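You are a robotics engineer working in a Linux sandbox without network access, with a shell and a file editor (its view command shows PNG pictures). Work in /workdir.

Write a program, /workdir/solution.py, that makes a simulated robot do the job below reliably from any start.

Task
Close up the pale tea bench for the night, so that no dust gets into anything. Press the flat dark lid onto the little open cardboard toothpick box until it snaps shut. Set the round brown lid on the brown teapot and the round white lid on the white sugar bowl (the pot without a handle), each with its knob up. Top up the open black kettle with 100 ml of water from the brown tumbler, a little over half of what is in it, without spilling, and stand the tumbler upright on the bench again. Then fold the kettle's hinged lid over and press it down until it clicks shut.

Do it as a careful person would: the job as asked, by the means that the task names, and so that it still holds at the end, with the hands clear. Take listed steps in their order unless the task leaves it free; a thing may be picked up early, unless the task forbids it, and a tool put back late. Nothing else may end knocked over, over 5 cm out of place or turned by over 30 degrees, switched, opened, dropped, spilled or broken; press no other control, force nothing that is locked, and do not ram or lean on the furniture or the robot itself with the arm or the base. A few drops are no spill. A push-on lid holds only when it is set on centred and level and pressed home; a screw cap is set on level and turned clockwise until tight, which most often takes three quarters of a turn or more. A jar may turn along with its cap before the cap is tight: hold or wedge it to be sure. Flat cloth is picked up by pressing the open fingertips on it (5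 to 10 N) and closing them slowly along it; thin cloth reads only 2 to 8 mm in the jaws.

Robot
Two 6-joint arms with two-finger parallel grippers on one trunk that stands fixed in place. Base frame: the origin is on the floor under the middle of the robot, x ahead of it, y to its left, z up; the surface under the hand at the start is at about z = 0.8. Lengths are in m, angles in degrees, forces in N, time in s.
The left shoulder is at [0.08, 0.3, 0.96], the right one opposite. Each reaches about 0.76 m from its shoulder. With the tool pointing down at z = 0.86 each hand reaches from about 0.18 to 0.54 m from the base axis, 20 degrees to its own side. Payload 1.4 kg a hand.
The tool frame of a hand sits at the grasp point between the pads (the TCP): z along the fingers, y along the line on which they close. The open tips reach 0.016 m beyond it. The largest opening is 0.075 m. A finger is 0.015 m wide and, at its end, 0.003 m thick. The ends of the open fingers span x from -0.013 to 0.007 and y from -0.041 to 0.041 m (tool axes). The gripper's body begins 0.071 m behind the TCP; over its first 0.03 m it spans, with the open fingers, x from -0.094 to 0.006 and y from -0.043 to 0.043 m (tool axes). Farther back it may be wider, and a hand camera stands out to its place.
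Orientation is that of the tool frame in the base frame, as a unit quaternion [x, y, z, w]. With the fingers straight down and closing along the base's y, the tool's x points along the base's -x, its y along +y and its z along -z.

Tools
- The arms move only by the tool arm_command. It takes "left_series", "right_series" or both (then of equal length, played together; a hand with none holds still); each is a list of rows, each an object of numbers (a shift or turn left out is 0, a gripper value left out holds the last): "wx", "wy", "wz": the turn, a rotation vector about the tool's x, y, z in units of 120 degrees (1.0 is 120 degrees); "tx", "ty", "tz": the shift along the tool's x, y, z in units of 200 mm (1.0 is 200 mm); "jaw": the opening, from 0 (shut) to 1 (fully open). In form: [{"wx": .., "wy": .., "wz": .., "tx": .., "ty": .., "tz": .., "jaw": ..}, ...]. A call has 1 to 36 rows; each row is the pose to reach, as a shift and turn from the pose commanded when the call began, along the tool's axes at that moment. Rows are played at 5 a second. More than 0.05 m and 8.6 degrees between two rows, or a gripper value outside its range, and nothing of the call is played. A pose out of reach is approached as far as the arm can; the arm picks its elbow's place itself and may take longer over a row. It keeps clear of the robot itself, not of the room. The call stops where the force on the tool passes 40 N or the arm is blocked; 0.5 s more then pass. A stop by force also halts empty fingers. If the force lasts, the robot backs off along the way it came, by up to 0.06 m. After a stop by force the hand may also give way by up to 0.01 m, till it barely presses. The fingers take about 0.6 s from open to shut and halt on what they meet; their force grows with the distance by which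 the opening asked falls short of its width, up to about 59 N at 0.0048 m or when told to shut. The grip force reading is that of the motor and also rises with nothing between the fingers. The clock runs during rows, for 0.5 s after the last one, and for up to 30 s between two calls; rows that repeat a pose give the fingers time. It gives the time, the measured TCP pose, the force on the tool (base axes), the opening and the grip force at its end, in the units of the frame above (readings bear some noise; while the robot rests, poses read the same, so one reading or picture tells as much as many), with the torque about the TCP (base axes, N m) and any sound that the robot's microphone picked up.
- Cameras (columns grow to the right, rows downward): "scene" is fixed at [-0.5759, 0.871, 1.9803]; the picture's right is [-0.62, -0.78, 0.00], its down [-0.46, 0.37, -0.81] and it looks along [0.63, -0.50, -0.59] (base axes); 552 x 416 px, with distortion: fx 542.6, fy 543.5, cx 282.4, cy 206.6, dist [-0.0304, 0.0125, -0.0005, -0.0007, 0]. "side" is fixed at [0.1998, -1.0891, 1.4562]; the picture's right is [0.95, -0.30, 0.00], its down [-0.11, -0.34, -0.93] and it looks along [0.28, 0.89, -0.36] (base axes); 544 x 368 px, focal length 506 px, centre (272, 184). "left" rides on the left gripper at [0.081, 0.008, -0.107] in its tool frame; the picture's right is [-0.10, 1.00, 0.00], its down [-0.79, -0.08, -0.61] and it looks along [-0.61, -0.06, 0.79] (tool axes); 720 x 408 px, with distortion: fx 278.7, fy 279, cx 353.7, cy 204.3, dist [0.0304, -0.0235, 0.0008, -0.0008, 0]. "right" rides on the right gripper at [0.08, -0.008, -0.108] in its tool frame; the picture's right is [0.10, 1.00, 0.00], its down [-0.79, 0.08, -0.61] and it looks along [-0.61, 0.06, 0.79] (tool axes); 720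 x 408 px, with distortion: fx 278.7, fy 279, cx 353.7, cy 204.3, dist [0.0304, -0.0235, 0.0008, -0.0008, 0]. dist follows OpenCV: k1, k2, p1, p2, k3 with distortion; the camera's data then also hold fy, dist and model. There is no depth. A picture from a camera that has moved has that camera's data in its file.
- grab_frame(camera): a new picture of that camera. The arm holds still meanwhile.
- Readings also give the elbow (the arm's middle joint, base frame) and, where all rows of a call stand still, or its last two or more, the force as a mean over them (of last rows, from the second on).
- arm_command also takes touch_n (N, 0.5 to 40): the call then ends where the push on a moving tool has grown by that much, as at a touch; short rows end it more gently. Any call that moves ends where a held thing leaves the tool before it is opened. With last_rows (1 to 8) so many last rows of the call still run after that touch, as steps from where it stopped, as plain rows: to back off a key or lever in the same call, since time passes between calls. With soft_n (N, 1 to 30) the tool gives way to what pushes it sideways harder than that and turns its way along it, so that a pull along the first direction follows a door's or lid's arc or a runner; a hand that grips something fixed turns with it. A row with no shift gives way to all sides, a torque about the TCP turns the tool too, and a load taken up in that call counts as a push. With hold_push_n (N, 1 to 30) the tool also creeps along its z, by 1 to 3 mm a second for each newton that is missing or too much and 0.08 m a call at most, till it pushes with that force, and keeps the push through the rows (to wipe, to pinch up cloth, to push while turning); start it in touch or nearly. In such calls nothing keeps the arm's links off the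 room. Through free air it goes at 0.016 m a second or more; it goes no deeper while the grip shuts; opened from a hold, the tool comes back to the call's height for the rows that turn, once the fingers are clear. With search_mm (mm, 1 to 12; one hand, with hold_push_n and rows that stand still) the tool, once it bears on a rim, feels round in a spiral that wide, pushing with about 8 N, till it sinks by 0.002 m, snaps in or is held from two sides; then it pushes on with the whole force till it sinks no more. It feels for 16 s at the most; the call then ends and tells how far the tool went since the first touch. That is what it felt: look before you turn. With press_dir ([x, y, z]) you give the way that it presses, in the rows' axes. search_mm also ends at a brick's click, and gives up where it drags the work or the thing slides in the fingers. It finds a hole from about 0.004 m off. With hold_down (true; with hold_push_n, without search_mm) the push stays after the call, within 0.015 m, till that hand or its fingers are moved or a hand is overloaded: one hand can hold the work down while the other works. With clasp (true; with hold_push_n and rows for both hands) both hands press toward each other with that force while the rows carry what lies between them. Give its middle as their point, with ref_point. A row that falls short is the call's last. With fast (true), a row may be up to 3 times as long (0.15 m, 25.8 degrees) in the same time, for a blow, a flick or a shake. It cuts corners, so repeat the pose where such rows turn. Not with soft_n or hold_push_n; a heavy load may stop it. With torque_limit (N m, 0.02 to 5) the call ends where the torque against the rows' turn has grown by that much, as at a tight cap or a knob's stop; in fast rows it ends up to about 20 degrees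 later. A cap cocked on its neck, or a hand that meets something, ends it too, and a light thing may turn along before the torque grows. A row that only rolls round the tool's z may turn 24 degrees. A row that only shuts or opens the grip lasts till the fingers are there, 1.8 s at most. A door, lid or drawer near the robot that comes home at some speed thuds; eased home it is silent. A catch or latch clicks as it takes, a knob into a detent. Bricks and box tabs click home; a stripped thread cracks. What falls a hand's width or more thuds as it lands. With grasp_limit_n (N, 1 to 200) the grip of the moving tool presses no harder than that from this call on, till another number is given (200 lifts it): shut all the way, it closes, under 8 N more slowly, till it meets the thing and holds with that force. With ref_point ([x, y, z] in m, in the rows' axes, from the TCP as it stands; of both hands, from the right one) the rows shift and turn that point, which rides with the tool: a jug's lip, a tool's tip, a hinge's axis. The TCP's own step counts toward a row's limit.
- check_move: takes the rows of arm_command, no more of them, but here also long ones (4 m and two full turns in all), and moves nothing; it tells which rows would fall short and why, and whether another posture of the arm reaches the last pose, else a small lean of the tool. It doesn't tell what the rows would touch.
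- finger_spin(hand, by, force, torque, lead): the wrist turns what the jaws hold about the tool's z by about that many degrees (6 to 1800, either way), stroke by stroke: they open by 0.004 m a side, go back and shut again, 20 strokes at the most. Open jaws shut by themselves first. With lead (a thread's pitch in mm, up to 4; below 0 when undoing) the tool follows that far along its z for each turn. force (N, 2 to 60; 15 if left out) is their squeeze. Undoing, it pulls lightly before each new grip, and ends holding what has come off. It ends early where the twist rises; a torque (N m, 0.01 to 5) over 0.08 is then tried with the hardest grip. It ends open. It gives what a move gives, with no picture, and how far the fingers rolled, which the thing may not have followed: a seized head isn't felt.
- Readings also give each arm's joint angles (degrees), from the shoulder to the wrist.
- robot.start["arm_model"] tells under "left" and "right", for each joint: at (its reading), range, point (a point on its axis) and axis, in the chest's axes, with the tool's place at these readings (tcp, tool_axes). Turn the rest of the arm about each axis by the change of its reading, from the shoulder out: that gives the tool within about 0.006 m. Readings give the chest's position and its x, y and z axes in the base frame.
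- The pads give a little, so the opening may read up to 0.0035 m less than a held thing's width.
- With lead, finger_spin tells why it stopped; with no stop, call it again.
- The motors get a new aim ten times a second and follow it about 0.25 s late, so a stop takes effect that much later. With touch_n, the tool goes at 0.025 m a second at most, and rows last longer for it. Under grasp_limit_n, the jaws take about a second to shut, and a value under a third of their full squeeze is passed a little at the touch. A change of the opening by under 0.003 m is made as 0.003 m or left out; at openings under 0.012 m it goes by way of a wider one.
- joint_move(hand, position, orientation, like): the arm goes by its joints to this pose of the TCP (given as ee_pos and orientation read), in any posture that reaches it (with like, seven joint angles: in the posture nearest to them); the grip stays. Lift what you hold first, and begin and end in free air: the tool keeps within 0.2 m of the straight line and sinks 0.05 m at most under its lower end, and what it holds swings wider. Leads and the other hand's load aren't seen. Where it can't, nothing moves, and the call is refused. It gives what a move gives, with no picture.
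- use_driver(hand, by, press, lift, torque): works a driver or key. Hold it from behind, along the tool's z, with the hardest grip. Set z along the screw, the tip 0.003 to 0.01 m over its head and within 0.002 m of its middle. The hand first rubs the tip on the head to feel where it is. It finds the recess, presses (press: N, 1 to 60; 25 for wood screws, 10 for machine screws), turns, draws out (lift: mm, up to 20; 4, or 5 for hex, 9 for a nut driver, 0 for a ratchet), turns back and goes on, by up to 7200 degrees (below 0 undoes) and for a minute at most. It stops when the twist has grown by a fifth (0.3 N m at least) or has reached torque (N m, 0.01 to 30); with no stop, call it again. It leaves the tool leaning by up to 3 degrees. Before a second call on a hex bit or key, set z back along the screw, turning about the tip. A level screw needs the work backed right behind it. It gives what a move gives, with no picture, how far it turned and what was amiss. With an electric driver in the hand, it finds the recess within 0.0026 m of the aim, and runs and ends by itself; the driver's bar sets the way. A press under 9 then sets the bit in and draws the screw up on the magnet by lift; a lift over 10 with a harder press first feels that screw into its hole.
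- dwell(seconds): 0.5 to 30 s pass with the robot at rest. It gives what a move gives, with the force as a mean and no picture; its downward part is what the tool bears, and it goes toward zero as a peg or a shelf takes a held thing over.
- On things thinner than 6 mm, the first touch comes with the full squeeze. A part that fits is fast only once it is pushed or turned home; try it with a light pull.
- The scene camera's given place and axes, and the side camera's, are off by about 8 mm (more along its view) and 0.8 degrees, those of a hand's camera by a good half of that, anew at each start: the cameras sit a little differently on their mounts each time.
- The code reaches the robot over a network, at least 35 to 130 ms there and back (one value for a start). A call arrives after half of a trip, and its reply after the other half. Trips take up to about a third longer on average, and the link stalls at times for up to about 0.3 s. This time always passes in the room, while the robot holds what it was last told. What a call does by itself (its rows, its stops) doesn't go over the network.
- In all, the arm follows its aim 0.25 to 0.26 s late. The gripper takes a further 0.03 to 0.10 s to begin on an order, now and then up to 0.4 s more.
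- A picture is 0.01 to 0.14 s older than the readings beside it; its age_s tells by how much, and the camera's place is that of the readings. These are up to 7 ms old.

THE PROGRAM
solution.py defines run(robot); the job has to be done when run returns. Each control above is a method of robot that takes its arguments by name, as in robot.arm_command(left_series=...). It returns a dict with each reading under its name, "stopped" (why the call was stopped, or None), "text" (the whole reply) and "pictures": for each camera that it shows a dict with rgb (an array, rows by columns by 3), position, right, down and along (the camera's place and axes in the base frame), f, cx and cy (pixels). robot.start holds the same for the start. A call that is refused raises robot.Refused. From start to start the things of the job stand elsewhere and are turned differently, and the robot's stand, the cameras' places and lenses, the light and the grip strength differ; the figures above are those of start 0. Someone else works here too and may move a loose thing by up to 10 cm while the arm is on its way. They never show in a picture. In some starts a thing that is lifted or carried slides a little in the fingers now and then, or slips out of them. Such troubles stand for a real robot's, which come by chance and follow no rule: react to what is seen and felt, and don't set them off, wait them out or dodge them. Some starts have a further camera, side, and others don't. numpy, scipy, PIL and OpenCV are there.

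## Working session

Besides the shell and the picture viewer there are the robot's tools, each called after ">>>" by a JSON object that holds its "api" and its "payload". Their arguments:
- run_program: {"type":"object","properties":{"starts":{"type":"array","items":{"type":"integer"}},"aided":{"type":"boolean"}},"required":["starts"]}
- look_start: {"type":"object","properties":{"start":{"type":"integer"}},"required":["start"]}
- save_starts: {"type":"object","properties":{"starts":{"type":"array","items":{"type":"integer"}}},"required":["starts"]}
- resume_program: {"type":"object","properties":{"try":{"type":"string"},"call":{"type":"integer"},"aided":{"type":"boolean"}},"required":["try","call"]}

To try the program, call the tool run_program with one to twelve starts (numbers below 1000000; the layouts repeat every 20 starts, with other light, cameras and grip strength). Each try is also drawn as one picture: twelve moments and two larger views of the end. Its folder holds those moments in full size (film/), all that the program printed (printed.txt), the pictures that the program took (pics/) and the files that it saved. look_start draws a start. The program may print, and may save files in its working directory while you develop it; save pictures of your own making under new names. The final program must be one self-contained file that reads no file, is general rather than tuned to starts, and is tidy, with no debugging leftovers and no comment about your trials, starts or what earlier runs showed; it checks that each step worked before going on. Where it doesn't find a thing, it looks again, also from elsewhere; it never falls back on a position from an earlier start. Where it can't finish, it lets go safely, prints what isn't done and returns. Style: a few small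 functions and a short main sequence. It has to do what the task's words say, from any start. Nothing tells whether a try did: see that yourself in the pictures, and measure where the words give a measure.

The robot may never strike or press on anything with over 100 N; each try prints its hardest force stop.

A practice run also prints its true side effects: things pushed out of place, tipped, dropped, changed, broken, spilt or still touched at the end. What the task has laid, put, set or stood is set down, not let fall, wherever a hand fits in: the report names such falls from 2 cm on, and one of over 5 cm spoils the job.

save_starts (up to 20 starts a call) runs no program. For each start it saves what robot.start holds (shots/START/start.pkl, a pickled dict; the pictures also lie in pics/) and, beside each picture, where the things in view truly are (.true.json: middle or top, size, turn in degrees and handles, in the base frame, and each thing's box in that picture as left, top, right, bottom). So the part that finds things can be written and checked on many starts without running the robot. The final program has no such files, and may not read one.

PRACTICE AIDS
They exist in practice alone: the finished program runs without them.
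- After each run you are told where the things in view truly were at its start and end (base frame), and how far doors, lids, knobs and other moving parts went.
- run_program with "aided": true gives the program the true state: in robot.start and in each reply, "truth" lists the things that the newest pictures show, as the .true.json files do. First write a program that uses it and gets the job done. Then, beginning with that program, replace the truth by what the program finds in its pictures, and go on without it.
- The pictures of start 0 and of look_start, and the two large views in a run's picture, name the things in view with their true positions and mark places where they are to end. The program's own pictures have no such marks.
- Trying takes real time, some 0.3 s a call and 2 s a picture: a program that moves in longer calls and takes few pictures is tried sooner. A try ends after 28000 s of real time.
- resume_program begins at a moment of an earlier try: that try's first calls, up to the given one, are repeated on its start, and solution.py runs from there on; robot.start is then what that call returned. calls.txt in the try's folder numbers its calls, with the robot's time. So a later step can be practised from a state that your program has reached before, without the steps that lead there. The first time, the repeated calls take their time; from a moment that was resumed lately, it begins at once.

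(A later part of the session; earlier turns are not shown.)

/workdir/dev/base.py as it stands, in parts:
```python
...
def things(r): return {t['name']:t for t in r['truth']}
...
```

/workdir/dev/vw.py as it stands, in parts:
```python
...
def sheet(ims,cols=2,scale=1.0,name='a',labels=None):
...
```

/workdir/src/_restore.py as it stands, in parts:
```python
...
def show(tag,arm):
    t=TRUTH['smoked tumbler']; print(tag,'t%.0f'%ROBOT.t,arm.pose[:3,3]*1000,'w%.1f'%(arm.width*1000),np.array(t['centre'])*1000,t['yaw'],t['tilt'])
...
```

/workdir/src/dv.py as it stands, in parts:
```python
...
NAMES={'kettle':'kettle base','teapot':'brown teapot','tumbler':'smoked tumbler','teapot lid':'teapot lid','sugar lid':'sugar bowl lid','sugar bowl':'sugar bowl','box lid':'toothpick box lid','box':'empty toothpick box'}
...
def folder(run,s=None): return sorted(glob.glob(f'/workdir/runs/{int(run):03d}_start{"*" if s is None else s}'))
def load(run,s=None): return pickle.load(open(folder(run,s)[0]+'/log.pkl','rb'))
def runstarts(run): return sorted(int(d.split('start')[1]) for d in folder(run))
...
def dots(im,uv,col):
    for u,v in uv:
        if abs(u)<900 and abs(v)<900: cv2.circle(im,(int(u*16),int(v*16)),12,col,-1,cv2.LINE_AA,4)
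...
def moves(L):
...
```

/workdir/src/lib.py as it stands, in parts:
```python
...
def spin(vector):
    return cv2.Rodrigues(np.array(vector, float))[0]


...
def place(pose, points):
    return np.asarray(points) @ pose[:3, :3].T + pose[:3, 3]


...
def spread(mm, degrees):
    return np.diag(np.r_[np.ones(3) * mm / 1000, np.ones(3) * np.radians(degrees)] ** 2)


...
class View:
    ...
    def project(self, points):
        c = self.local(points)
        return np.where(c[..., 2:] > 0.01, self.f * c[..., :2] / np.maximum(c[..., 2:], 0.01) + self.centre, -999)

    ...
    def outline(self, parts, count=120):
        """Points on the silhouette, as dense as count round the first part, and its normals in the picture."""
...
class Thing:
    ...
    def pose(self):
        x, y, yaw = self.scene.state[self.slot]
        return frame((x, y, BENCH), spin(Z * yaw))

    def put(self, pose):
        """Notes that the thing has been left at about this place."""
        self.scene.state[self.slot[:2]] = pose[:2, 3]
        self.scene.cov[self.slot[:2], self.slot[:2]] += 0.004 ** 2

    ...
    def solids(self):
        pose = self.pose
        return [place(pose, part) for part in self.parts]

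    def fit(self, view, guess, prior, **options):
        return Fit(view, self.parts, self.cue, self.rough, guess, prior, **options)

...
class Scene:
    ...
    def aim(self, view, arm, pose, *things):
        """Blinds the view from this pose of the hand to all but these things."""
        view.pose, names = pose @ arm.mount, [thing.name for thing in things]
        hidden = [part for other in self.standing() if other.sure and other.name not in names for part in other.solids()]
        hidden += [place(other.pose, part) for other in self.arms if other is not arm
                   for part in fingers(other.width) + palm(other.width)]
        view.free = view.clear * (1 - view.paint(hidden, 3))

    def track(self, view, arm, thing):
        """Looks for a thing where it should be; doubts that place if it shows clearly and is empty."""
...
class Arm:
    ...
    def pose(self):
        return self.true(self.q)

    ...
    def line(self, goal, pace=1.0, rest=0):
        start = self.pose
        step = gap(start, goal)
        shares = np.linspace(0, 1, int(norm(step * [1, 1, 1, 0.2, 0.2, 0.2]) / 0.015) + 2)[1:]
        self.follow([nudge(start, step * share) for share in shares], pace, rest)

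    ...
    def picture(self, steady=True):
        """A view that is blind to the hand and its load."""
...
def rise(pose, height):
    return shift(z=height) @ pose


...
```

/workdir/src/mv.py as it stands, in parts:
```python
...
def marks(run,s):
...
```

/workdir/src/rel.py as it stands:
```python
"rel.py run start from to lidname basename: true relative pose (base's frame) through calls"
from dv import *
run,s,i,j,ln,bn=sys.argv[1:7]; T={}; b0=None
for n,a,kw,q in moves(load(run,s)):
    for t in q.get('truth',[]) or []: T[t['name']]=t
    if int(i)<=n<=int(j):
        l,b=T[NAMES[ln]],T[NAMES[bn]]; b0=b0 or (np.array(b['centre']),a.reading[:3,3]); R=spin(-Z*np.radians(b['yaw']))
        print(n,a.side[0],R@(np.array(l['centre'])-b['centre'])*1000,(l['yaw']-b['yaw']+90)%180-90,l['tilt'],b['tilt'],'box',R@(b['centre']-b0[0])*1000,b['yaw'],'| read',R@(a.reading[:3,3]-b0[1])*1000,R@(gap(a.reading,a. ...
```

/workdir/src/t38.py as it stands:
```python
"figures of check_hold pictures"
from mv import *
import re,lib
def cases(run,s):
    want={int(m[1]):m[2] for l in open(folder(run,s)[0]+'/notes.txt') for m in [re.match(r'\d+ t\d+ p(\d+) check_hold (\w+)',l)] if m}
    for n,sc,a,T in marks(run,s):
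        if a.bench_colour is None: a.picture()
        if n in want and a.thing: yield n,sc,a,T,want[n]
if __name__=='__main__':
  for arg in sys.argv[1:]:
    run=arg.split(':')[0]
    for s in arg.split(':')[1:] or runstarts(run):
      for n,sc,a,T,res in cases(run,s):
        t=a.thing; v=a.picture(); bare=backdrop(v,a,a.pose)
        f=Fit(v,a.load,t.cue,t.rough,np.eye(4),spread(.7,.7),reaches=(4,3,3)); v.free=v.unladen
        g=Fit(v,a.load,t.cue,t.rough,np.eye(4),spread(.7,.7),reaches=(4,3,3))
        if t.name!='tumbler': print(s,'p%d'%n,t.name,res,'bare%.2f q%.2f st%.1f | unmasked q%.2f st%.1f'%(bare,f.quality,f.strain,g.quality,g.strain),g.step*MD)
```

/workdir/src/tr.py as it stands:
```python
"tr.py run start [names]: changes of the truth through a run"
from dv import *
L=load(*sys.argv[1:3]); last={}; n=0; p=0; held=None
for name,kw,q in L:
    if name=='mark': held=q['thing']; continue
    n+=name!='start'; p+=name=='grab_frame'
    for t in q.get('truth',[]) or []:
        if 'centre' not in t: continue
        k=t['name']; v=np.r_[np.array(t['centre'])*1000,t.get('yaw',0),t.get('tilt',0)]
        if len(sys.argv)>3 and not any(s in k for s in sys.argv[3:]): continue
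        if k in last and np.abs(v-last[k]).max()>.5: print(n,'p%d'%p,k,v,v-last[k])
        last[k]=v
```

```bash
cd /workdir/src; export OMP_NUM_THREADS=1; python3 mv.py 043 31 13 14 21 25; python3 tr.py 043 31 "box lid" | head -12
```

```text
43 p11 toothpick box lid [380. 131. 805.  90.   0.] [0. 1. 1. 0. 0.]
44 p11 toothpick box lid [381. 131. 804.  90.   1.] [ 1.  0. -1.  0.  1.]
45 p11 toothpick box lid [379. 131. 835.  90.   0.] [-2.  0. 31.  0. -1.]
46 p12 toothpick box lid [379. 130. 835.  90.   0.] [ 0. -1.  0.  0.  0.]
48 p12 toothpick box lid [395.  12. 902.  34.   0.] [  16. -118.   67.  -56.    0.]
49 p12 toothpick box lid [393.   9. 899.  34.   0.] [-2. -3. -3.  0.  0.]
54 p14 toothpick box lid [381. -24. 852.  32.   6.] [-12. -33. -47.  -2.   6.]
55 p14 toothpick box lid [386. -18. 842.  33.   6.] [  5.   6. -10.   1.   0.]
56 p14 toothpick box lid [389.  -7. 832.  33.   7.] [  3.  11. -10.   0.   1.]
57 p14 toothpick box lid [392.  -3. 830.  33.   7.] [ 3.  4. -2.  0.  0.]
58 p14 toothpick box lid [394.   2. 826.  33.   7.] [ 2.  5. -4.  0.  0.]
59 p14 toothpick box lid [398.   7. 826.  33.   6.] [ 4.  5.  0.  0. -1.]
```

View /workdir/view/a.png

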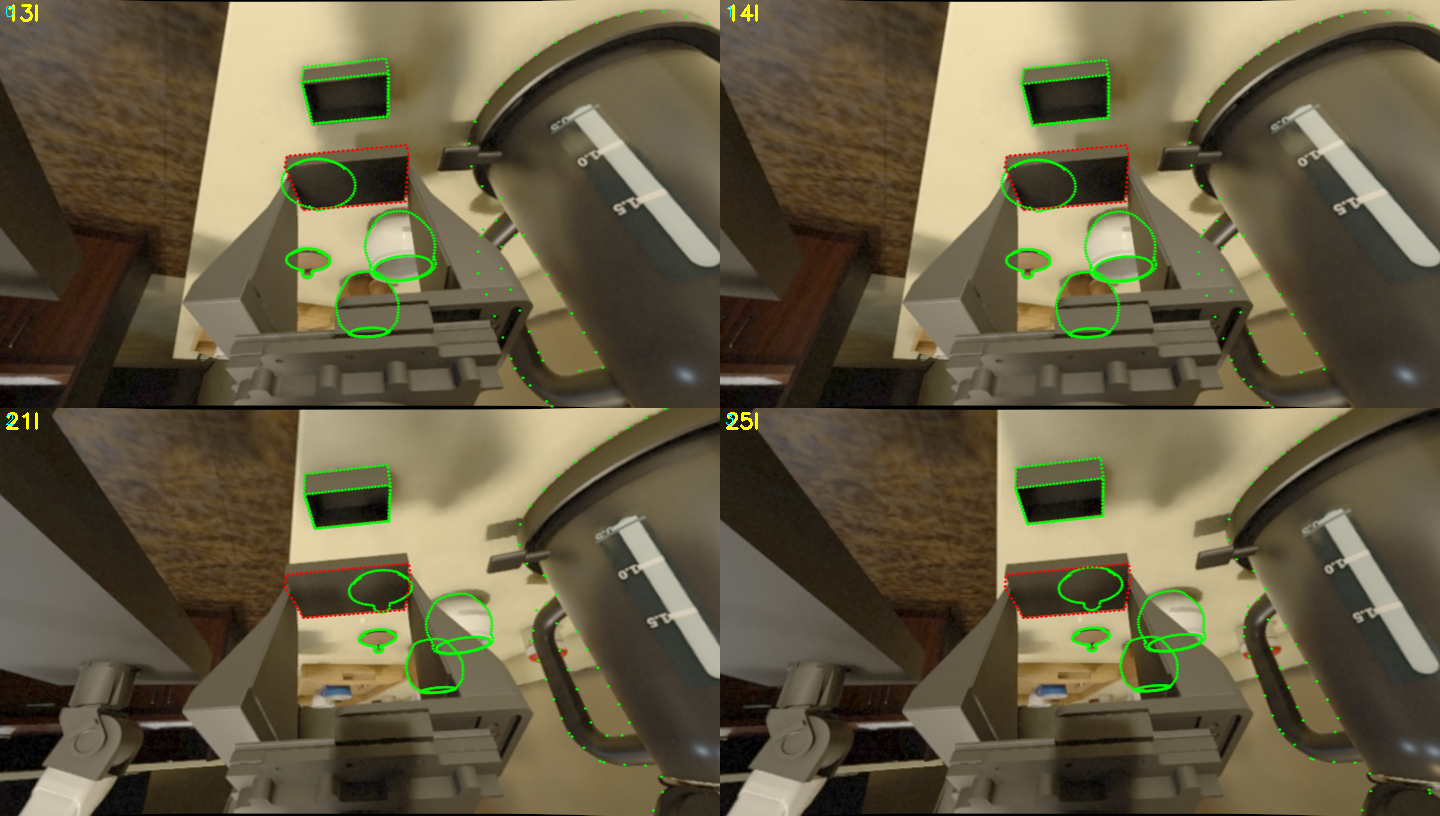

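```bash
cd /workdir/src; grep -l "check_hold\|backdrop" t*.py; cd ../runs; grep -H "check_hold True" 0[2-4]*/notes.txt | python3 -c "
import sys,re
for l in sys.stdin:
    v=list(map(float,re.findall(r'-?\d+\.\d*',l.split('True')[1])))
    if max(map(abs,v[:3]))>2.5 or max(map(abs,v[3:]))>2.5: print(l.strip())
"; cd ../src; cat t45.py t43.py | head -40
```

```text
t14.py
t15.py
t22.py
t29.py
t30.py
t38.py
t41.py
t42.py
tap.py
026_start5/notes.txt:51 t77 p12 check_hold True [-1.9 -1.2 -2.2 -0.3  6.4 -1. ]
026_start5/notes.txt:85 t116 p20 check_hold True [ 0.5 -0.  -1.3  0.5  9.2 -0.1]
026_start5/notes.txt:91 t122 p22 check_hold True [ 2.2  0.3  2.4  0.5 -6.9  0.6]
026_start5/notes.txt:113 t148 p26 check_hold True [-2.4 -0.2 -2.  -0.3  7.  -0.3]
031_start11/notes.txt:42 t67 p10 check_hold True [-1.5  0.5 -2.1 -0.4 12.5  0.8]
031_start11/notes.txt:79 t117 p12 check_hold True [-2.1 -0.5 -2.5  1.8 10.2 -2.6]
031_start12/notes.txt:326 t531 p82 check_hold True [-4.8 -4.9  9.4  3.3 -1.4 -0.4]
031_start13/notes.txt:286 t497 p62 check_hold True [ 2.3  0.6  5.5 -1.1 -1.5  0.6]
031_start13/notes.txt:355 t626 p79 check_hold True [-0.7  0.5  4.1 -0.7 -3.6 -0.2]
031_start9/notes.txt:157 t256 p26 check_hold True [ 1.8  0.8 -4.3 -0.2  2.5  0.4]
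031_start9/notes.txt:170 t281 p27 check_hold True [-2.5  1.7  5.9 -0.4 -3.5  0.8]
031_start9/notes.txt:210 t345 p33 check_hold True [ 1.6  1.3 -4.3 -0.4  2.3  0.5]
031_start9/notes.txt:233 t381 p36 check_hold True [-2.4  1.8  5.2 -0.5 -3.2  0.8]
036_start17/notes.txt:213 t369 p43 check_hold True [ 1.2 -1.8 -2.8  0.3  1.5 -0.7]
037_start25/notes.txt:147 t242 p27 check_hold True [-2.1 -0.6  3.6  0.3  0.4 -0.1]
043_start31/notes.txt:53 t79 p14 check_hold True [-1.1  0.1 -2.6  0.  12.3  0. ]
043_start32/notes.txt:121 t209 p25 check_hold True [-0.8  2.8  0.  -0.6 -0.1  0.2]
043_start32/notes.txt:146 t234 p29 check_hold True [ 3.2 -0.2 -3.3  0.3  6.6 -0.3]
from dv import *
run=sys.argv[1]; P=pics(run); ims=[]
for i,p in enumerate(P):
    if p.shape[1]==720 and i<11: ims.append(cv2.resize(gam(p[0:300,60:330].copy(),.6),None,fx=1.4,fy=1.4,interpolation=cv2.INTER_CUBIC))
ims=ims[:4]+ims[5:6]+ims[8:11]
for p in P:
    if p.shape[1]!=720: ims.append(cv2.resize(gam(p[p.shape[0]*4//10:,p.shape[1]//5:p.shape[1]*6//10].copy(),.8),ims[0].shape[1::-1],interpolation=cv2.INTER_CUBIC))
sheet(ims,5)
"t43.py run:start ... : true tumbler pose through the pour, in the kettle's frame"
from dv import *
for spec in sys.argv[1:]:
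    run,s=spec.split(':'); T={}; print('==',spec)
    for n,a,kw,q in moves(load(run,s)):
        for t in q.get('truth',[]) or []: T[t['name']]=t
        t=T.get('smoked tumbler')
        if t and t.get('tilt',0)>20 and a.side=='left':
            k=np.array(T['kettle base']['centre']); 
            print(n,'t%.1f'%q['time_s'],{x:t[x] for x in t if x not in('name','box','size','centre')},(np.array(t['centre'])-k)*1000, 'tcp',(a.reading[:3,3]-k)*1000, len(kw['left_series']))
```

```bash
cd /workdir/src; cat t42.py; echo; cat t41.py; echo; grep -v "survey$\|let_go" ../runs/043_start32/notes.txt | sed -n 1,30p | cut -c1-150
```

```text
from t38 import *
ims=[]
for arg in sys.argv[1:]:
  run,s,p=arg.split(':')
  for n,sc,a,T,res in cases(run,s):
    if n==int(p):
        v=a.picture(); t=a.thing; backdrop(v,a,a.pose)
        for deg,pitch in((.7,0),(8,.2)):
            prior=np.diag(np.r_[0.004, 0.001, 0.004, np.radians([1.5, deg, 1.5])] ** 2)
            f=Fit(v,a.load,t.cue,t.rough,np.eye(4),prior,np.r_[0,0,0,0,pitch,0],(10,8,6,4,3,3)); print(f.quality,f.step*MD)
            uv=v.project(v.outline([place(f.pose,p) for p in a.load],50)[0]); c=uv.mean(0); k=4
            im=np.clip(v.rgb,0,255).astype(np.uint8); M=np.array([[k,0,360-k*c[0]],[0,k,204-k*c[1]]]); im=cv2.warpAffine(im,M,(720,408),flags=cv2.INTER_CUBIC)
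            fr=v.read(v.free,uv)>.99; dots(im,uv[fr]@M[:,:2].T+M[:,2],(255,0,0)); dots(im,uv[~fr]@M[:,:2].T+M[:,2],(0,0,255)); ims.append(im)
sheet(ims,2)

"new check_hold / check_rim on logged pictures"
from t38 import *
import lib
for arg in sys.argv[1:]:
    run=arg.split(':')[0]
    for s in arg.split(':')[1:] or runstarts(run):
      o=[]
      for n,sc,a,T,res in cases(run,s):
        h=a.held; a.width=max(a.width,.007)
        if a.thing.name=='tumbler':
            try: check_rim(a); r=''
            except Trouble: r='!'
            o.append('p%d:%.0f%s'%(n,norm(gap(h,a.held)[:3])*1000,r))
        else:
            t0=time.time(); r=check_hold(a); print(s,'p%d'%n,a.thing.name,res,'->',r,gap(h,a.held)*MD,'%.1fs'%(time.time()-t0))
      print(s,'tumbler',*o)

36 t65 p9 confirm box lid True [330.2 280.8]
39 t68 p10 confirm box lid True [330.3 280.9]
41 t72 p10 close_on left box lid w36.9 lean15 [-1.1 -0.7 -2.  -0.1  0.4  0.1]
48 t84 p12 confirm box True [287.3 190.5]
50 t85 p13 check_hold True [-0.5 -1.2 -0.3  0.1  0.3 -0.5]
58 t100 p13 hook_on 2.4 [ 3.1 -2.4  0.2]
61 t104 p13 press True heard: snap
70 t131 p14 confirm teapot lid True [320.4 -62.4]
73 t134 p15 confirm teapot lid True [319.9 -62.6]
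75 t138 p15 close_on right teapot lid w14.8 lean15 [-0.7  0.5 -1.1  0.2 -0.3 -0.2]
83 t151 p17 confirm teapot True [ 470.4 -217.9]
85 t152 p18 check_hold True [ 0.3  0.8  0.2 -0.4  0.   0.1]
94 t162 p18 lower -1.1 [ 1.2  0.5 -1.1  0.2 -0.4  0.1] [2.5 0.6 7.8]
105 t192 p20 confirm sugar lid True [345.4  87.5]
108 t195 p21 confirm sugar lid True [345.2  87.4]
110 t199 p21 close_on right sugar lid w18.9 lean31 [-0.1  3.7  1.8  0.8 -0.   0. ]
119 t208 p24 confirm sugar bowl True [479.5  32.2]
121 t209 p25 check_hold True [-0.8  2.8  0.  -0.6 -0.1  0.2]
135 t224 p25 lower 2.7 [ 2.5  1.8  2.8  0.5 -0.7 -0.1] [6.3 6.  4.4]
144 t233 p28 confirm sugar bowl True [478.3  31.8]
146 t234 p29 check_hold True [ 3.2 -0.2 -3.3  0.3  6.6 -0.3]
155 t245 p29 lower -1.4 [ 1.4  1.9 -1.4  0.6 -0.4  0.3] [-5.  -3.5  1.7]
171 t272 p33 measure_water 179.8
176 t284 p34 confirm tumbler True [479.3 381.3]
179 t287 p35 confirm tumbler True [480.2 380.9]
182 t292 p35 close_on left tumbler w64.4 lean70 [ 0.6  0.4 -0.1  0.   0.2 -0.3]
188 t300 p37 check_rim [0. 0. 0.]
193 t314 p38 check_rim [0. 0. 0.]
195 t316 p39 check_rim [0. 0. 0.]
197 t317 p40 check_rim [0. 0. 0.]
```

```bash
cd /workdir/src; export OMP_NUM_THREADS=1; cat t38.py; python3 t42.py 043:31:14 031:11:10 026:5:12 ; python3 tr.py 026 5 "box lid" | head -8;  python3 tr.py 031 11 "box lid" | head -8; python3 rel.py 043 32 121 156 "sugar lid" "sugar bowl" | cut -c1-50
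```

```text
"figures of check_hold pictures"
from mv import *
import re,lib
def cases(run,s):
    want={int(m[1]):m[2] for l in open(folder(run,s)[0]+'/notes.txt') for m in [re.match(r'\d+ t\d+ p(\d+) check_hold (\w+)',l)] if m}
    for n,sc,a,T in marks(run,s):
        if a.bench_colour is None: a.picture()
        if n in want and a.thing: yield n,sc,a,T,want[n]
if __name__=='__main__':
  for arg in sys.argv[1:]:
    run=arg.split(':')[0]
    for s in arg.split(':')[1:] or runstarts(run):
      for n,sc,a,T,res in cases(run,s):
        t=a.thing; v=a.picture(); bare=backdrop(v,a,a.pose)
        f=Fit(v,a.load,t.cue,t.rough,np.eye(4),spread(.7,.7),reaches=(4,3,3)); v.free=v.unladen
        g=Fit(v,a.load,t.cue,t.rough,np.eye(4),spread(.7,.7),reaches=(4,3,3))
        if t.name!='tumbler': print(s,'p%d'%n,t.name,res,'bare%.2f q%.2f st%.1f | unmasked q%.2f st%.1f'%(bare,f.quality,f.strain,g.quality,g.strain),g.step*MD)
0.7303108383762172 [ 0.6  0.  -0.8  0.2  0.1 -0.1]
0.7178066234709515 [ 0.5  0.  -0.9  0.1  0.6 -0.1]
0.7959243761644035 [ 0.   0.6  0.1 -0.4  0.   0.4]
0.8065114666503018 [ 0.1  0.7 -0.1 -0.4  0.3  0.4]
0.9971806666069385 [-0.2  0.  -0.2  0.1 -0.  -0.1]
0.06639279923990914 [ 1.4  0.   1.2  0.   4.4 -0. ]
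37 p8 toothpick box lid [429. 180. 804.  90.   0.] [-1.  0.  0.  0.  0.]
39 p8 toothpick box lid [425. 181. 824.  90.   1.] [-4.  1. 20.  0.  1.]
40 p8 toothpick box lid [426.  47. 908. 133.   1.] [   1. -134.   84.   43.    0.]
41 p8 toothpick box lid [424.  45. 903. 133.   1.] [-2. -2. -5.  0.  0.]
42 p8 toothpick box lid [422.  47. 897. 133.   1.] [-2.  2. -6.  0.  0.]
48 p11 toothpick box lid [422.  47. 897. 133.   0.] [ 0.  0.  0.  0. -1.]
49 p11 toothpick box lid [316. 149. 918. 149.  29.] [-106.  102.   21.   16.   29.]
52 p12 toothpick box lid [418.  62. 899. 134.   6.] [102. -87. -19. -15. -23.]
35 p8 toothpick box lid [380. 132. 805.  90.   1.] [0. 2. 1. 0. 1.]
37 p8 toothpick box lid [380. 132. 835.  90.   1.] [ 0.  0. 30.  0.  0.]
38 p8 toothpick box lid [392.   5. 900.  34.   2.] [  12. -127.   65.  -56.    1.]
39 p9 toothpick box lid [391.   5. 900.  34.   2.] [-1.  0.  0.  0.  0.]
43 p10 toothpick box lid [382. -22. 852.  34.   7.] [ -9. -27. -48.   0.   5.]
44 p10 toothpick box lid [385. -16. 841.  33.   7.] [  3.   6. -11.  -1.   0.]
45 p10 toothpick box lid [389.  -8. 836.  33.   8.] [ 4.  8. -5.  0.  1.]
46 p10 toothpick box lid [390.  -1. 832.  33.   8.] [ 1.  7. -4.  0.  0.]
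122 r [ 2.  3. 83.] -80.0 1 0 box [0. 0. 0.] 90.0 
123 r [-2.  3. 71.] -80.0 1 0 box [0. 0. 0.] 90.0 
124 r [-2.  3. 63.] -80.0 1 0 box [0. 0. 0.] 90.0 
125 r [-1.  2. 61.] -80.0 1 0 box [0. 0. 0.] 90.0 
126 r [-0.  1. 57.] -80.0 1 0 box [0. 0. 0.] 90.0 
127 r [-0.  2. 51.] -80.0 0 0 box [0. 0. 0.] 90.0 
128 r [-0.  1. 49.] -81.0 3 0 box [0. 0. 0.] 90.0 
129 r [-0.  1. 48.] -81.0 3 0 box [0. 0. 1.] 90.0 
130 r [-1.  1. 49.] -81.0 3 0 box [0. 0. 1.] 90.0 
131 r [-2.  2. 48.] -81.0 4 2 box [-0.  1.  1.] 90
132 r [-1.  1. 48.] -81.0 4 0 box [0. 0. 1.] 90.0 
133 r [-1.  1. 48.] -82.0 5 0 box [0. 0. 1.] 90.0 
134 r [-1.  2. 48.] -82.0 5 0 box [0. 0. 1.] 90.0 
135 r [-1.  1. 48.] -82.0 6 0 box [0. 0. 0.] 90.0 
136 r [-7.8  9.1 68. ] -83.0 10 0 box [-1.  2.  0.
141 r [40.5 88.3 96. ] -83.0 9 0 box [-1.  2.  0.]
142 r [ 46.5  86.2 103. ] -83.0 7 0 box [-1.  2.  
147 r [ 1.1  3.  83. ] -83.0 1 0 box [-1.  2.  0.]
148 r [ 1. -1. 71.] -83.0 0 0 box [-1.  2.  0.] 91
149 r [-1.  0. 65.] -84.0 1 0 box [-1.  2.  0.] 91
150 r [ 1.  1. 61.] -83.0 1 0 box [-1.  2.  0.] 91
151 r [ 0.  0. 56.] -83.0 0 0 box [-1.  2.  0.] 91
152 r [ 1.  1. 50.] -83.0 1 0 box [-1.  2.  1.] 91
153 r [ 1. -0. 46.] -83.0 1 0 box [-1.  2.  0.] 91
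154 r [ 1.  0. 43.] -82.0 0 0 box [-0.  1.  1.] 90
155 r [ 1.  0. 43.] -82.0 0 0 box [-0.  1.  1.] 90
156 r [ 1.  0. 43.] -82.0 0 0 box [-0.  1.  1.] 90
```

View /workdir/view/a.png

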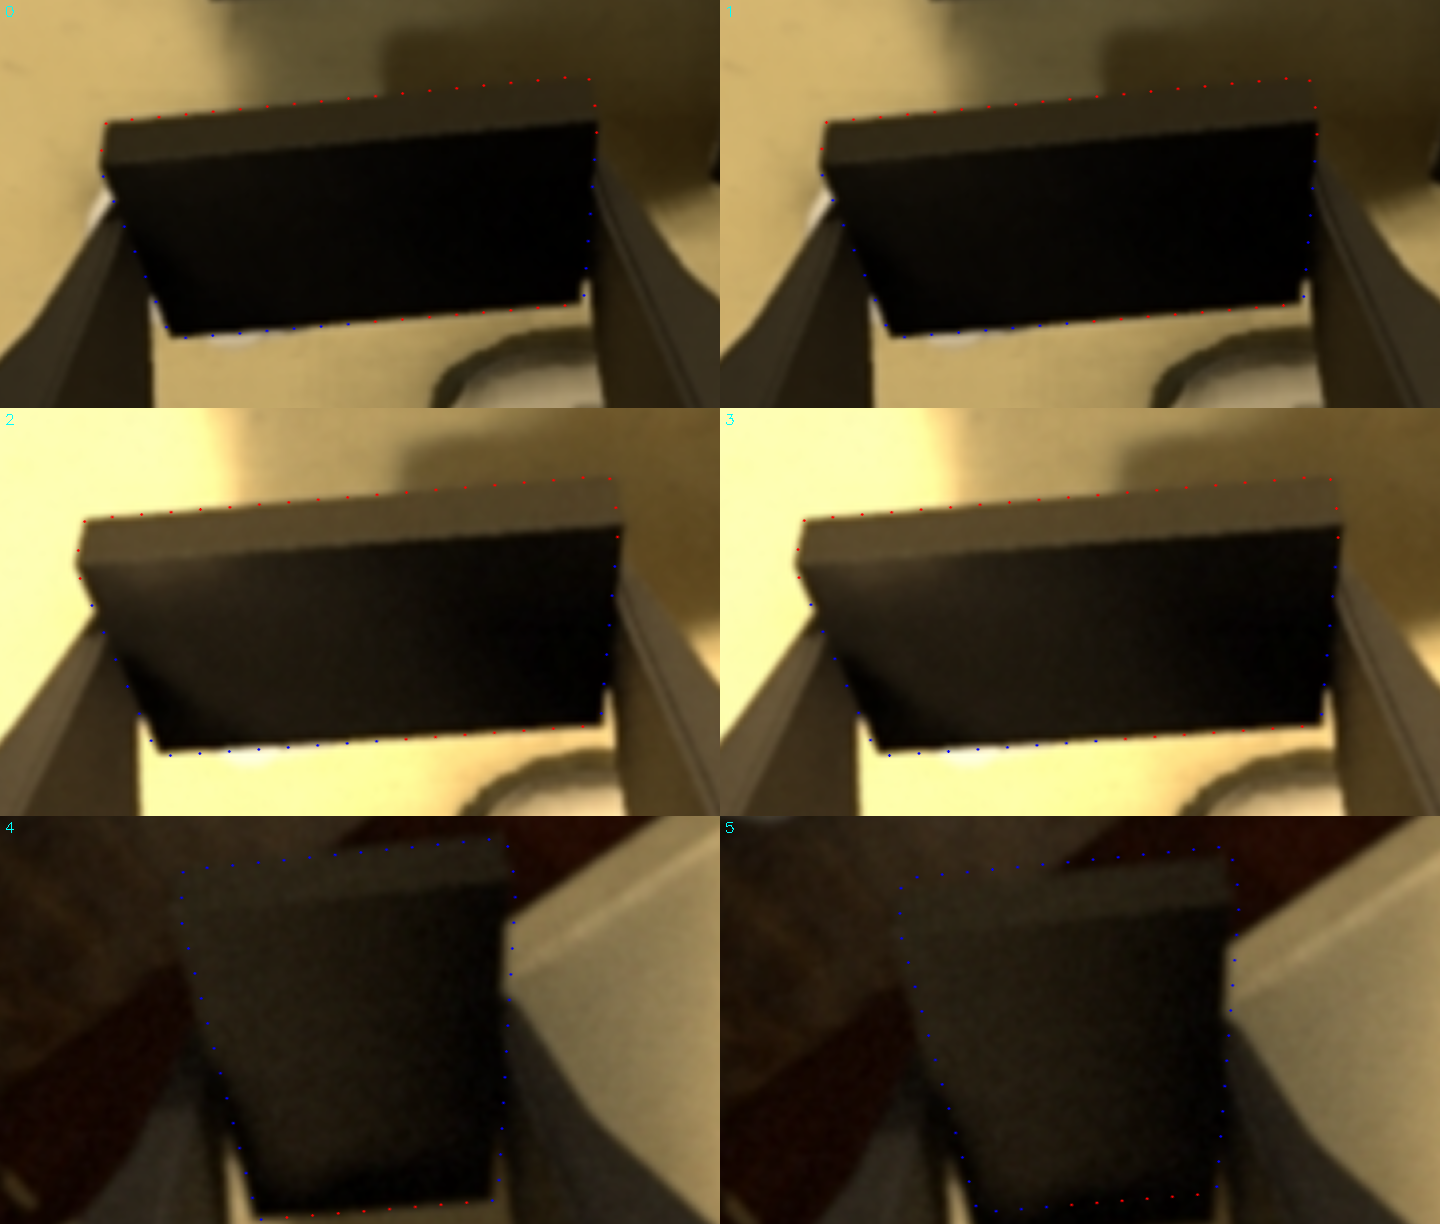

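```bash
cd /workdir/src; export OMP_NUM_THREADS=1; cat > t55.py <<'EOF'
"hook_on: estimate vs truth"
from dv import *
import re
for run in sys.argv[1:]:
  for s in runstarts(run):
    N=[l.split() for l in open(folder(run,s)[0]+'/notes.txt')]
    H={int(l[0]):(l[4],' '.join(N[i+1][3:5]),int(N[i+1][0])-int(l[0])) for i,l in enumerate(N) if len(l)>4 and l[3]=='hook_on' and i+1<len(N)}
    if not H: continue
    T={}; L=load(run,s); b0=None
    for n,a,kw,q in moves(L):
        for t in q.get('truth',[]) or []: T[t['name']]=t
        if NAMES['box'] not in T or NAMES['box lid'] not in T: continue
        l,b=T[NAMES['box lid']],T[NAMES['box']]; R=spin(-Z*np.radians(b['yaw']))
        if n+8 in H: b0=np.array(b['centre'])
        if n in H: print(run,s,n,H[n],R@(np.array(l['centre'])-b['centre'])*1000-[0,0,7],(l['yaw']-b['yaw']+90)%180-90,l['tilt'],b['tilt'],'slack %.1f'%(a.slack*1000),'moved',b0 is not None and R@(b['centre']-b0)*1000,'w%.0f'%(a.width*1000))
        if n>max(H): break
EOF
python3 t55.py 31 32 36 37 43
```

```text
31 7 56 ('2.1', 'press True', 4) [ 0.4 -1.3  2. ] 0.0 1 0 slack 3.3 moved False w61
31 8 59 ('2.3', 'press True', 4) [ 0.6 -0.8  2. ] -1.0 1 0 slack -1.3 moved False w37
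31 9 53 ('1.2', 'press True', 4) [0. 0. 1.] -1.0 0 0 slack 1.7 moved False w62
31 10 63 ('1.9', 'press True', 3) [-0.3  1.   1. ] 0.0 0 0 slack -4.6 moved False w37
31 11 50 ('9.3', 'press False', 10) [ 4.4 -0.5  8. ] 1.0 13 0 slack -7.0 moved False w62
31 13 53 ('2.8', 'press True', 4) [0.4 0.9 3. ] 0.0 1 0 slack -3.0 moved False w37
31 14 57 ('0.9', 'press True', 4) [ 0.3 -1.   1. ] 0.0 0 0 slack -1.9 moved False w62
32 8 66 ('2.2', 'press True', 3) [0. 0. 2.] 1.0 0 0 slack -1.4 moved False w37
32 11 63 ('2.4', 'press True', 2) [0. 0. 2.] 0.0 0 0 slack -3.2 moved False w62
32 13 63 ('1.5', 'press True', 3) [0. 0. 1.] 0.0 0 0 slack -1.4 moved False w37
32 15 62 ('2.0', 'press True', 3) [0. 0. 2.] -1.0 0 0 slack 3.2 moved False w62
32 16 70 ('1.5', 'press True', 3) [0. 1. 2.] 0.0 0 0 slack -1.7 moved False w62
36 0 76 ('2.5', 'press True', 3) [0. 0. 2.] 0.0 0 0 slack 3.4 moved False w62
36 2 62 ('1.9', 'press True', 3) [0.8 0.5 2. ] 0.0 1 0 slack 3.9 moved False w62
36 12 60 ('2.4', 'press True', 3) [0. 0. 2.] 0.0 0 0 slack 0.8 moved False w37
36 17 59 ('2.4', 'press True', 3) [0. 0. 1.] 0.0 1 0 slack -2.6 moved False w37
36 18 72 ('1.6', 'press True', 3) [-1.   0.1  2. ] 0.0 0 0 slack -1.9 moved False w62
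36 19 60 ('2.2', 'press True', 3) [0. 0. 2.] 0.0 0 0 slack -2.8 moved False w62
37 23 60 ('2.5', 'press True', 3) [0. 0. 1.] 1.0 0 0 slack -4.5 moved False w62
37 24 61 ('5.6', 'confirm box', 6) [0.  1.4 7. ] 2.0 1 1 slack -7.5 moved False w62
37 24 77 ('6.1', 'confirm box', 6) [-0.   2.8  7. ] 1.0 1 1 slack -6.7 moved False w62
37 24 93 ('1.8', 'press True', 3) [0. 0. 2.] 0.0 0 0 slack -2.0 moved False w62
37 25 65 ('2.3', 'press True', 3) [0. 0. 2.] -1.0 0 0 slack -3.1 moved False w37
37 26 64 ('4.3', 'confirm box', 7) [0. 0. 4.] 0.0 0 0 slack -3.5 moved False w37
37 26 81 ('2.6', 'press True', 3) [0. 0. 3.] -1.0 1 0 slack -3.3 moved False w37
37 27 66 ('2.2', 'press True', 3) [-0.5 -0.9  2. ] 0.0 1 0 slack 3.9 moved False w62
37 28 63 ('2.5', 'press True', 2) [-0.8 -0.6  3. ] 0.0 0 0 slack -1.5 moved False w37
37 29 61 ('0.8', 'press True', 3) [ 0.9 -0.4  1. ] 0.0 1 0 slack 3.3 moved False w62
37 30 59 ('1.9', 'press True', 3) [0. 0. 1.] 0.0 1 0 slack -5.4 moved False w37
43 31 61 ('12.1', 'confirm box', 7) [ 0.9 -0.5 10. ] 2.0 14 1 slack -8.9 moved False w62
43 31 92 ('12.6', 'confirm box', 8) [ 3.5 -2.2  9. ] -1.0 14 3 slack -10.9 moved False w62
43 31 110 ('12.3', 'confirm box', 6) [ 4.1 -3.4  9. ] 0.0 14 2 slack -11.9 moved False w62
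43 31 126 ('6.1', 'confirm box', 6) [ 5.7 -1.8  4. ] 1.0 13 1 slack -5.1 moved False w62
43 32 58 ('2.4', 'press True', 3) [0. 0. 1.] 0.0 1 1 slack -0.0 moved False w37
43 33 61 ('3.0', 'press True', 3) [0. 0. 3.] 0.0 0 0 slack -2.0 moved False w37
43 34 74 ('1.5', 'press True', 3) [0. 0. 2.] 0.0 0 0 slack -1.7 moved False w62
43 35 60 ('2.3', 'press True', 3) [0. 0. 2.] 0.0 0 0 slack 3.2 moved False w62
43 36 79 ('4.0', 'confirm box', 8) [0. 1. 5.] 0.0 1 0 slack -5.8 moved False w62
43 37 61 ('1.6', 'press True', 3) [0. 0. 2.] 0.0 2 1 slack -2.6 moved False w37
43 38 74 ('2.6', 'press True', 3) [0. 0. 3.] 0.0 0 0 slack -2.6 moved False w62
```

```bash
cd /workdir/src; export OMP_NUM_THREADS=1; grep -H hook_on ../runs/037_start24/notes.txt ../runs/037_start26/notes.txt | cut -c1-80; cat > x14.py <<'EOF'
def experiment(robot,sc,arm):
    box=sc.things['box']; box.put(arm.pose@arm.held); laid=arm.pose
    for h in (0,.012,.02,.03):
        if h: arm.line(rise(laid,h),.3)
        arm.picture(); t=TRUTH['empty toothpick box']; print(h,t['centre'],t['tilt'])
EOF
python3 mkx.py 043 36 20 x14.py
```

```text
../runs/037_start24/notes.txt:61 t91 p13 hook_on 5.6 [-3.5  1.1  2.1]
../runs/037_start24/notes.txt:77 t112 p16 hook_on 6.1 [-4.2  1.6  2.8]
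../runs/037_start24/notes.txt:93 t134 p19 hook_on 1.8 [-4.   1.3 -0.8]
../runs/037_start26/notes.txt:64 t100 p15 hook_on 4.3 [-4.7  1.5  0.7]
../runs/037_start26/notes.txt:81 t122 p18 hook_on 2.6 [-4.1  0.1  0.6]
```

>>> {"api": "resume_program", "payload": {"try": "043_start36", "call": 79, "aided": true}}

```text
start 36: the program ran to its end; ended at 118 s after 11 calls; force stops 0; side effects: pick box was pushed out of place; pick box/cap is still touched; picture: runs/044_start36/film.png
truly, at the start (base frame, m): empty toothpick box middle [0.441, 0.213, 0.81], turned -89.0 degrees; teapot lid middle [0.34, -0.209, 0.816], turned -66.0 degrees; brown teapot middle [0.544, -0.264, 0.847], turned -22.0 degrees; sugar bowl lid middle [0.412, -0.033, 0.818], turned -118.0 degrees; sugar bowl middle [0.56, -0.1, 0.832], turned 180.0 degrees; smoked tumbler middle [0.53, 0.33, 0.865], turned 90.0 degrees; kettle middle [0.59, 0.137, 0.914], turned -90.0 degrees; tea bench top [0.53, -0.1, 0.8], turned 90.0 degrees; kettle lid middle [0.591, 0.115, 1.072], turned to 82.0 degrees (shut 0.0, open 82.0); toothpick box lid middle [0.38, 0.23, 0.804], turned 90.0 degrees; white guest towel middle [0.424, 0.39, 0.812], its own corners [[0.478, 0.328, 0.803], [0.481, 0.333, 0.809], [0.503, 0.347, 0.807], [0.479, 0.326, 0.819]], 29% lying open; blue teacup middle [0.45, -0.5, 0.836], turned -140.0 degrees; kettle switch middle [0.493, 0.113, 0.838], turned to 0.0 degrees (shut 0.0, open 14.0); kettle base middle [0.59, 0.168, 0.811], turned -90.0 degrees; tea tray middle [0.49, -0.59, 0.825], turned 90.0 degrees; towel warmer switch middle [0.538, 0.59, 0.834], turned to -7.0 degrees (shut -7.0, open 7.0)
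truly, at the end (base frame, m): empty toothpick box middle [0.446, 0.219, 0.838], turned -89.0 degrees; teapot lid middle [0.34, -0.209, 0.816], turned -66.0 degrees; brown teapot middle [0.544, -0.264, 0.847], turned -22.0 degrees; sugar bowl lid middle [0.412, -0.033, 0.818], turned -118.0 degrees; sugar bowl middle [0.56, -0.1, 0.832], turned 180.0 degrees; smoked tumbler middle [0.53, 0.33, 0.865], turned 90.0 degrees; kettle middle [0.59, 0.137, 0.914], turned -90.0 degrees; tea bench top [0.53, -0.1, 0.8], turned 90.0 degrees; kettle lid middle [0.591, 0.115, 1.072], turned to 82.0 degrees (shut 0.0, open 82.0); toothpick box lid middle [0.447, 0.22, 0.85], turned 91.0 degrees; kettle switch middle [0.493, 0.113, 0.838], turned to 0.0 degrees (shut 0.0, open 14.0); kettle base middle [0.59, 0.168, 0.811], turned -90.0 degrees; white guest towel middle [0.424, 0.39, 0.812], its own corners [[0.478, 0.328, 0.803], [0.481, 0.333, 0.809], [0.503, 0.347, 0.807], [0.479, 0.326, 0.819]], 29% lying open; blue teacup middle [0.45, -0.5, 0.836], turned -140.0 degrees; kettle base cord middle [0.786, 0.294, 0.827]; towel warmer switch middle [0.538, 0.59, 0.834], turned to -7.0 degrees (shut -7.0, open 7.0)
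truly, parts that move: kettle lid turns from 0 (shut) to 82 (open) degrees: 82 at the start, 82 to 82 on the way, 82 at the end; kettle switch turns from 0 (shut) to 14 (open) degrees: 0 at the start, 0 to 0 on the way, 0 at the end; towel warmer switch turns from -7 (shut) to 7 (open) degrees: -7 at the start, -7 to -7 on the way, -7 at the end; teapot cupboard left door turns from 0 (shut) to 95 (open) degrees: 0 at the start, 0 to 0 on the way, 0 at the end
0 [0.446, 0.219, 0.81] 0
0.012 [0.441, 0.22, 0.813] 3
0.02 [0.447, 0.219, 0.829] 1
0.03 [0.446, 0.219, 0.838] 1
```

```bash
cd /workdir/src; export OMP_NUM_THREADS=1; python3 mkx.py 037 24 13 x14.py
```

```text
(no output)
```

>>> {"api": "resume_program", "payload": {"try": "037_start24", "call": 61, "aided": true}}

```text
start 24: the program ran to its end; ended at 99 s after 11 calls; force stops 0; side effects: pick box/cap is still touched; picture: runs/045_start24/film.png
truly, at the start (base frame, m): empty toothpick box middle [0.449, 0.226, 0.81], turned -134.0 degrees; teapot lid middle [0.353, -0.185, 0.816], turned 88.0 degrees; brown teapot middle [0.526, -0.181, 0.847], turned 11.0 degrees; sugar bowl lid middle [0.39, -0.014, 0.818], turned -153.0 degrees; sugar bowl middle [0.53, 0.03, 0.832], turned 90.0 degrees; smoked tumbler middle [0.53, 0.38, 0.865], turned 90.0 degrees; kettle middle [0.59, 0.187, 0.914], turned -90.0 degrees; tea bench top [0.53, -0.05, 0.8], turned 90.0 degrees; kettle lid middle [0.591, 0.165, 1.072], turned to 82.0 degrees (shut 0.0, open 82.0); toothpick box lid middle [0.38, 0.28, 0.804], turned 90.0 degrees; blue teacup middle [0.45, -0.45, 0.836], turned -140.0 degrees; white guest towel middle [0.424, 0.44, 0.812], its own corners [[0.478, 0.378, 0.803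], [0.481, 0.383, 0.809], [0.503, 0.397, 0.807], [0.479, 0.376, 0.819]], 29% lying open; kettle switch middle [0.493, 0.163, 0.838], turned to 0.0 degrees (shut 0.0, open 14.0); kettle base middle [0.59, 0.218, 0.811], turned -90.0 degrees; tea tray middle [0.49, -0.54, 0.825], turned 90.0 degrees; teaspoon middle [0.56, -0.55, 0.816], turned 95.0 degrees
truly, at the end (base frame, m): empty toothpick box middle [0.447, 0.219, 0.81], turned -135.0 degrees; teapot lid middle [0.353, -0.185, 0.816], turned 88.0 degrees; brown teapot middle [0.526, -0.181, 0.847], turned 11.0 degrees; sugar bowl lid middle [0.39, -0.014, 0.818], turned -153.0 degrees; sugar bowl middle [0.53, 0.03, 0.832], turned 90.0 degrees; smoked tumbler middle [0.53, 0.38, 0.865], turned 90.0 degrees; kettle middle [0.59, 0.187, 0.914], turned -90.0 degrees; tea bench top [0.53, -0.05, 0.8], turned 90.0 degrees; kettle lid middle [0.591, 0.165, 1.072], turned to 82.0 degrees (shut 0.0, open 82.0); toothpick box lid middle [0.448, 0.217, 0.851], turned 47.0 degrees; kettle switch middle [0.493, 0.163, 0.838], turned to 0.0 degrees (shut 0.0, open 14.0); kettle base middle [0.59, 0.218, 0.811], turned -90.0 degrees; white guest towel middle [0.424, 0.44, 0.812], its own corners [[0.478, 0.378, 0.803], [0.481, 0.383, 0.809], [0.503, 0.397, 0.807], [0.479, 0.376, 0.819]], 29% lying open; blue teacup middle [0.45, -0.45, 0.836], turned -140.0 degrees; kettle base cord middle [0.786, 0.344, 0.827]; tea tray middle [0.49, -0.54, 0.825], turned 90.0 degrees
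truly, parts that move: kettle lid turns from 0 (shut) to 82 (open) degrees: 82 at the start, 82 to 82 on the way, 82 at the end; kettle switch turns from 0 (shut) to 14 (open) degrees: 0 at the start, 0 to 0 on the way, 0 at the end; towel warmer switch turns from -7 (shut) to 7 (open) degrees: -7 at the start, -7 to -7 on the way, -7 at the end
0 [0.449, 0.22, 0.81] 1
0.012 [0.447, 0.219, 0.81] 0
0.02 [0.447, 0.219, 0.81] 0
0.03 [0.447, 0.219, 0.81] 0
```

```bash
cd /workdir/src; export OMP_NUM_THREADS=1; python3 mkx.py 043 31 14 x14.py
```

```text
(no output)
```

>>> {"api": "resume_program", "payload": {"try": "043_start31", "call": 61, "aided": true}}

```text
start 31: the program ran to its end; ended at 100 s after 11 calls; force stops 0; side effects: pick box/cap is still touched; picture: runs/046_start31/film.png
truly, at the start (base frame, m): empty toothpick box middle [0.394, 0.008, 0.81], turned 34.0 degrees; teapot lid middle [0.472, -0.279, 0.816], turned -177.0 degrees; brown teapot middle [0.602, -0.318, 0.847], turned -84.0 degrees; sugar bowl lid middle [0.417, -0.103, 0.818], turned 153.0 degrees; sugar bowl middle [0.542, -0.137, 0.832], turned -1.0 degrees; smoked tumbler middle [0.53, 0.23, 0.865], turned 90.0 degrees; kettle middle [0.59, 0.037, 0.914], turned -90.0 degrees; tea bench top [0.53, -0.2, 0.8], turned 90.0 degrees; kettle lid middle [0.591, 0.015, 1.072], turned to 82.0 degrees (shut 0.0, open 82.0); white guest towel middle [0.424, 0.29, 0.812], its own corners [[0.478, 0.228, 0.803], [0.481, 0.233, 0.809], [0.503, 0.247, 0.807], [0.479, 0.226, 0.819]], 29% lying open; toothpick box lid middle [0.38, 0.13, 0.804], turned 90.0 degrees; towel warmer switch middle [0.538, 0.49, 0.834], turned to -7.0 degrees (shut -7.0, open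 7.0); kettle switch middle [0.493, 0.013, 0.838], turned to 0.0 degrees (shut 0.0, open 14.0); blue teacup middle [0.45, -0.6, 0.836], turned -140.0 degrees; kettle base middle [0.59, 0.068, 0.811], turned -90.0 degrees; dial middle [0.77, -0.21, 0.848], turned to 0.0 degrees (shut 0.0, open 355.0)
truly, at the end (base frame, m): empty toothpick box middle [0.41, 0.024, 0.81], turned 32.0 degrees; teapot lid middle [0.472, -0.279, 0.816], turned -177.0 degrees; brown teapot middle [0.602, -0.318, 0.847], turned -84.0 degrees; sugar bowl lid middle [0.417, -0.103, 0.818], turned 153.0 degrees; sugar bowl middle [0.542, -0.137, 0.832], turned -1.0 degrees; smoked tumbler middle [0.53, 0.23, 0.865], turned 90.0 degrees; kettle middle [0.59, 0.037, 0.914], turned -90.0 degrees; tea bench top [0.53, -0.2, 0.8], turned 90.0 degrees; kettle lid middle [0.591, 0.015, 1.072], turned to 82.0 degrees (shut 0.0, open 82.0); toothpick box lid middle [0.399, 0.014, 0.857], turned 33.0 degrees; kettle switch middle [0.493, 0.013, 0.838], turned to 0.0 degrees (shut 0.0, open 14.0); kettle base middle [0.59, 0.068, 0.811], turned -90.0 degrees; white guest towel middle [0.424, 0.29, 0.812], its own corners [[0.478, 0.228, 0.803], [0.481, 0.233, 0.809], [0.503, 0.247, 0.807], [0.479, 0.226, 0.819]], 29% lying open; blue teacup middle [0.45, -0.6, 0.836], turned -140.0 degrees; kettle base cord middle [0.786, 0.194, 0.827]; dial middle [0.77, -0.21, 0.848], turned to 0.0 degrees (shut 0.0, open 355.0)
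truly, parts that move: kettle lid turns from 0 (shut) to 82 (open) degrees: 82 at the start, 82 to 82 on the way, 82 at the end; towel warmer switch turns from -7 (shut) to 7 (open) degrees: -7 at the start, -7 to -7 on the way, -7 at the end; kettle switch turns from 0 (shut) to 14 (open) degrees: 0 at the start, 0 to 0 on the way, 0 at the end; dial turns from 0 (shut) to 355 (open) degrees: 0 at the start, 0 to 0 on the way, 0 at the end; towel warmer door turns from 0 (shut) to 110 (open) degrees: 0 at the start, 0 to 0 on the way, 0 at the end; teapot cupboard left door turns from 0 (shut) to 95 (open) degrees: 0 at the start, 0 to 0 on the way, 0 at the end
0 [0.398, 0.012, 0.81] 1
0.012 [0.394, 0.017, 0.813] 10
0.02 [0.403, 0.015, 0.821] 21
0.03 [0.41, 0.024, 0.81] 0
```

```bash
cd /workdir/src; export OMP_NUM_THREADS=1; cat > t56.py <<'EOF'
"standing vs hanging box in resumed runs: t56.py origRun:start:resumedRun"
from mv import *
import mv
def joined(orig,s,run):
    L=load(orig,s); M=load(run,s); return [L[0]]+[e for e in L[1:12] if e[0]!='mark']+M[1:],L
ims=[]
for spec in sys.argv[1:]:
    orig,s,run=spec.split(':'); L=load(orig,s); M=load(run,s); _l=mv.load
    mv.load=lambda *a:[L[0]]+M[1:]
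    for n,sc,a,T in marks(run,s):
        a.bench_colour=np.array([1.1,1,.7]); box=sc.things['box']; v=a.picture(); box.sure=True
        if n==1: under=inv(a.pose)@box.pose
        sc.aim(v,a,a.pose,box)
        o=[]
        for g in (box.pose,a.pose@under):
            f=box.fit(v,g,spread(2.5,3)); o.append('q%.2f sh%.2f st%.1f'%(f.quality,f.shown,f.strain))
        im=show(v,None,[box.solids()],.5); dots(im,v.project(v.outline([place(a.pose@under,box.parts[0])],50)[0]),(255,0,0)); ims.append(cv2.resize(im[20:290,220:490],None,fx=1.4,fy=1.4))
        print(spec,n,o,sc.track(v,a,box))
    mv.load=_l
sheet(ims,4)
EOF
python3 t56.py 043:36:44 037:24:45 043:31:46
```

```text
043:36:44 1 ['q1.00 sh0.47 st0.9', 'q1.00 sh0.47 st0.9'] True
043:36:44 2 ['q0.98 sh0.47 st1.8', 'q0.62 sh0.43 st1.0'] True
043:36:44 3 ['q0.07 sh0.62 st0.8', 'q0.64 sh0.43 st0.9'] False
043:36:44 4 ['q0.06 sh0.71 st0.6', 'q0.65 sh0.43 st0.9'] False
037:24:45 1 ['q0.98 sh0.47 st0.8', 'q0.98 sh0.47 st0.8'] True
037:24:45 2 ['q0.93 sh0.47 st1.1', 'q0.94 sh0.48 st1.3'] True
037:24:45 3 ['q0.99 sh0.68 st1.1', 'q0.56 sh0.42 st1.0'] True
037:24:45 4 ['q0.99 sh0.69 st1.2', 'q0.54 sh0.43 st1.0'] True
043:31:46 1 ['q0.86 sh0.47 st1.0', 'q0.86 sh0.47 st1.0'] True
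043:31:46 2 ['q0.69 sh0.44 st1.3', 'q0.81 sh0.44 st0.5'] True
043:31:46 3 ['q0.21 sh0.61 st1.2', 'q0.10 sh0.44 st1.1'] False
043:31:46 4 ['q0.10 sh0.72 st0.7', 'q0.03 sh0.45 st0.1'] False
```

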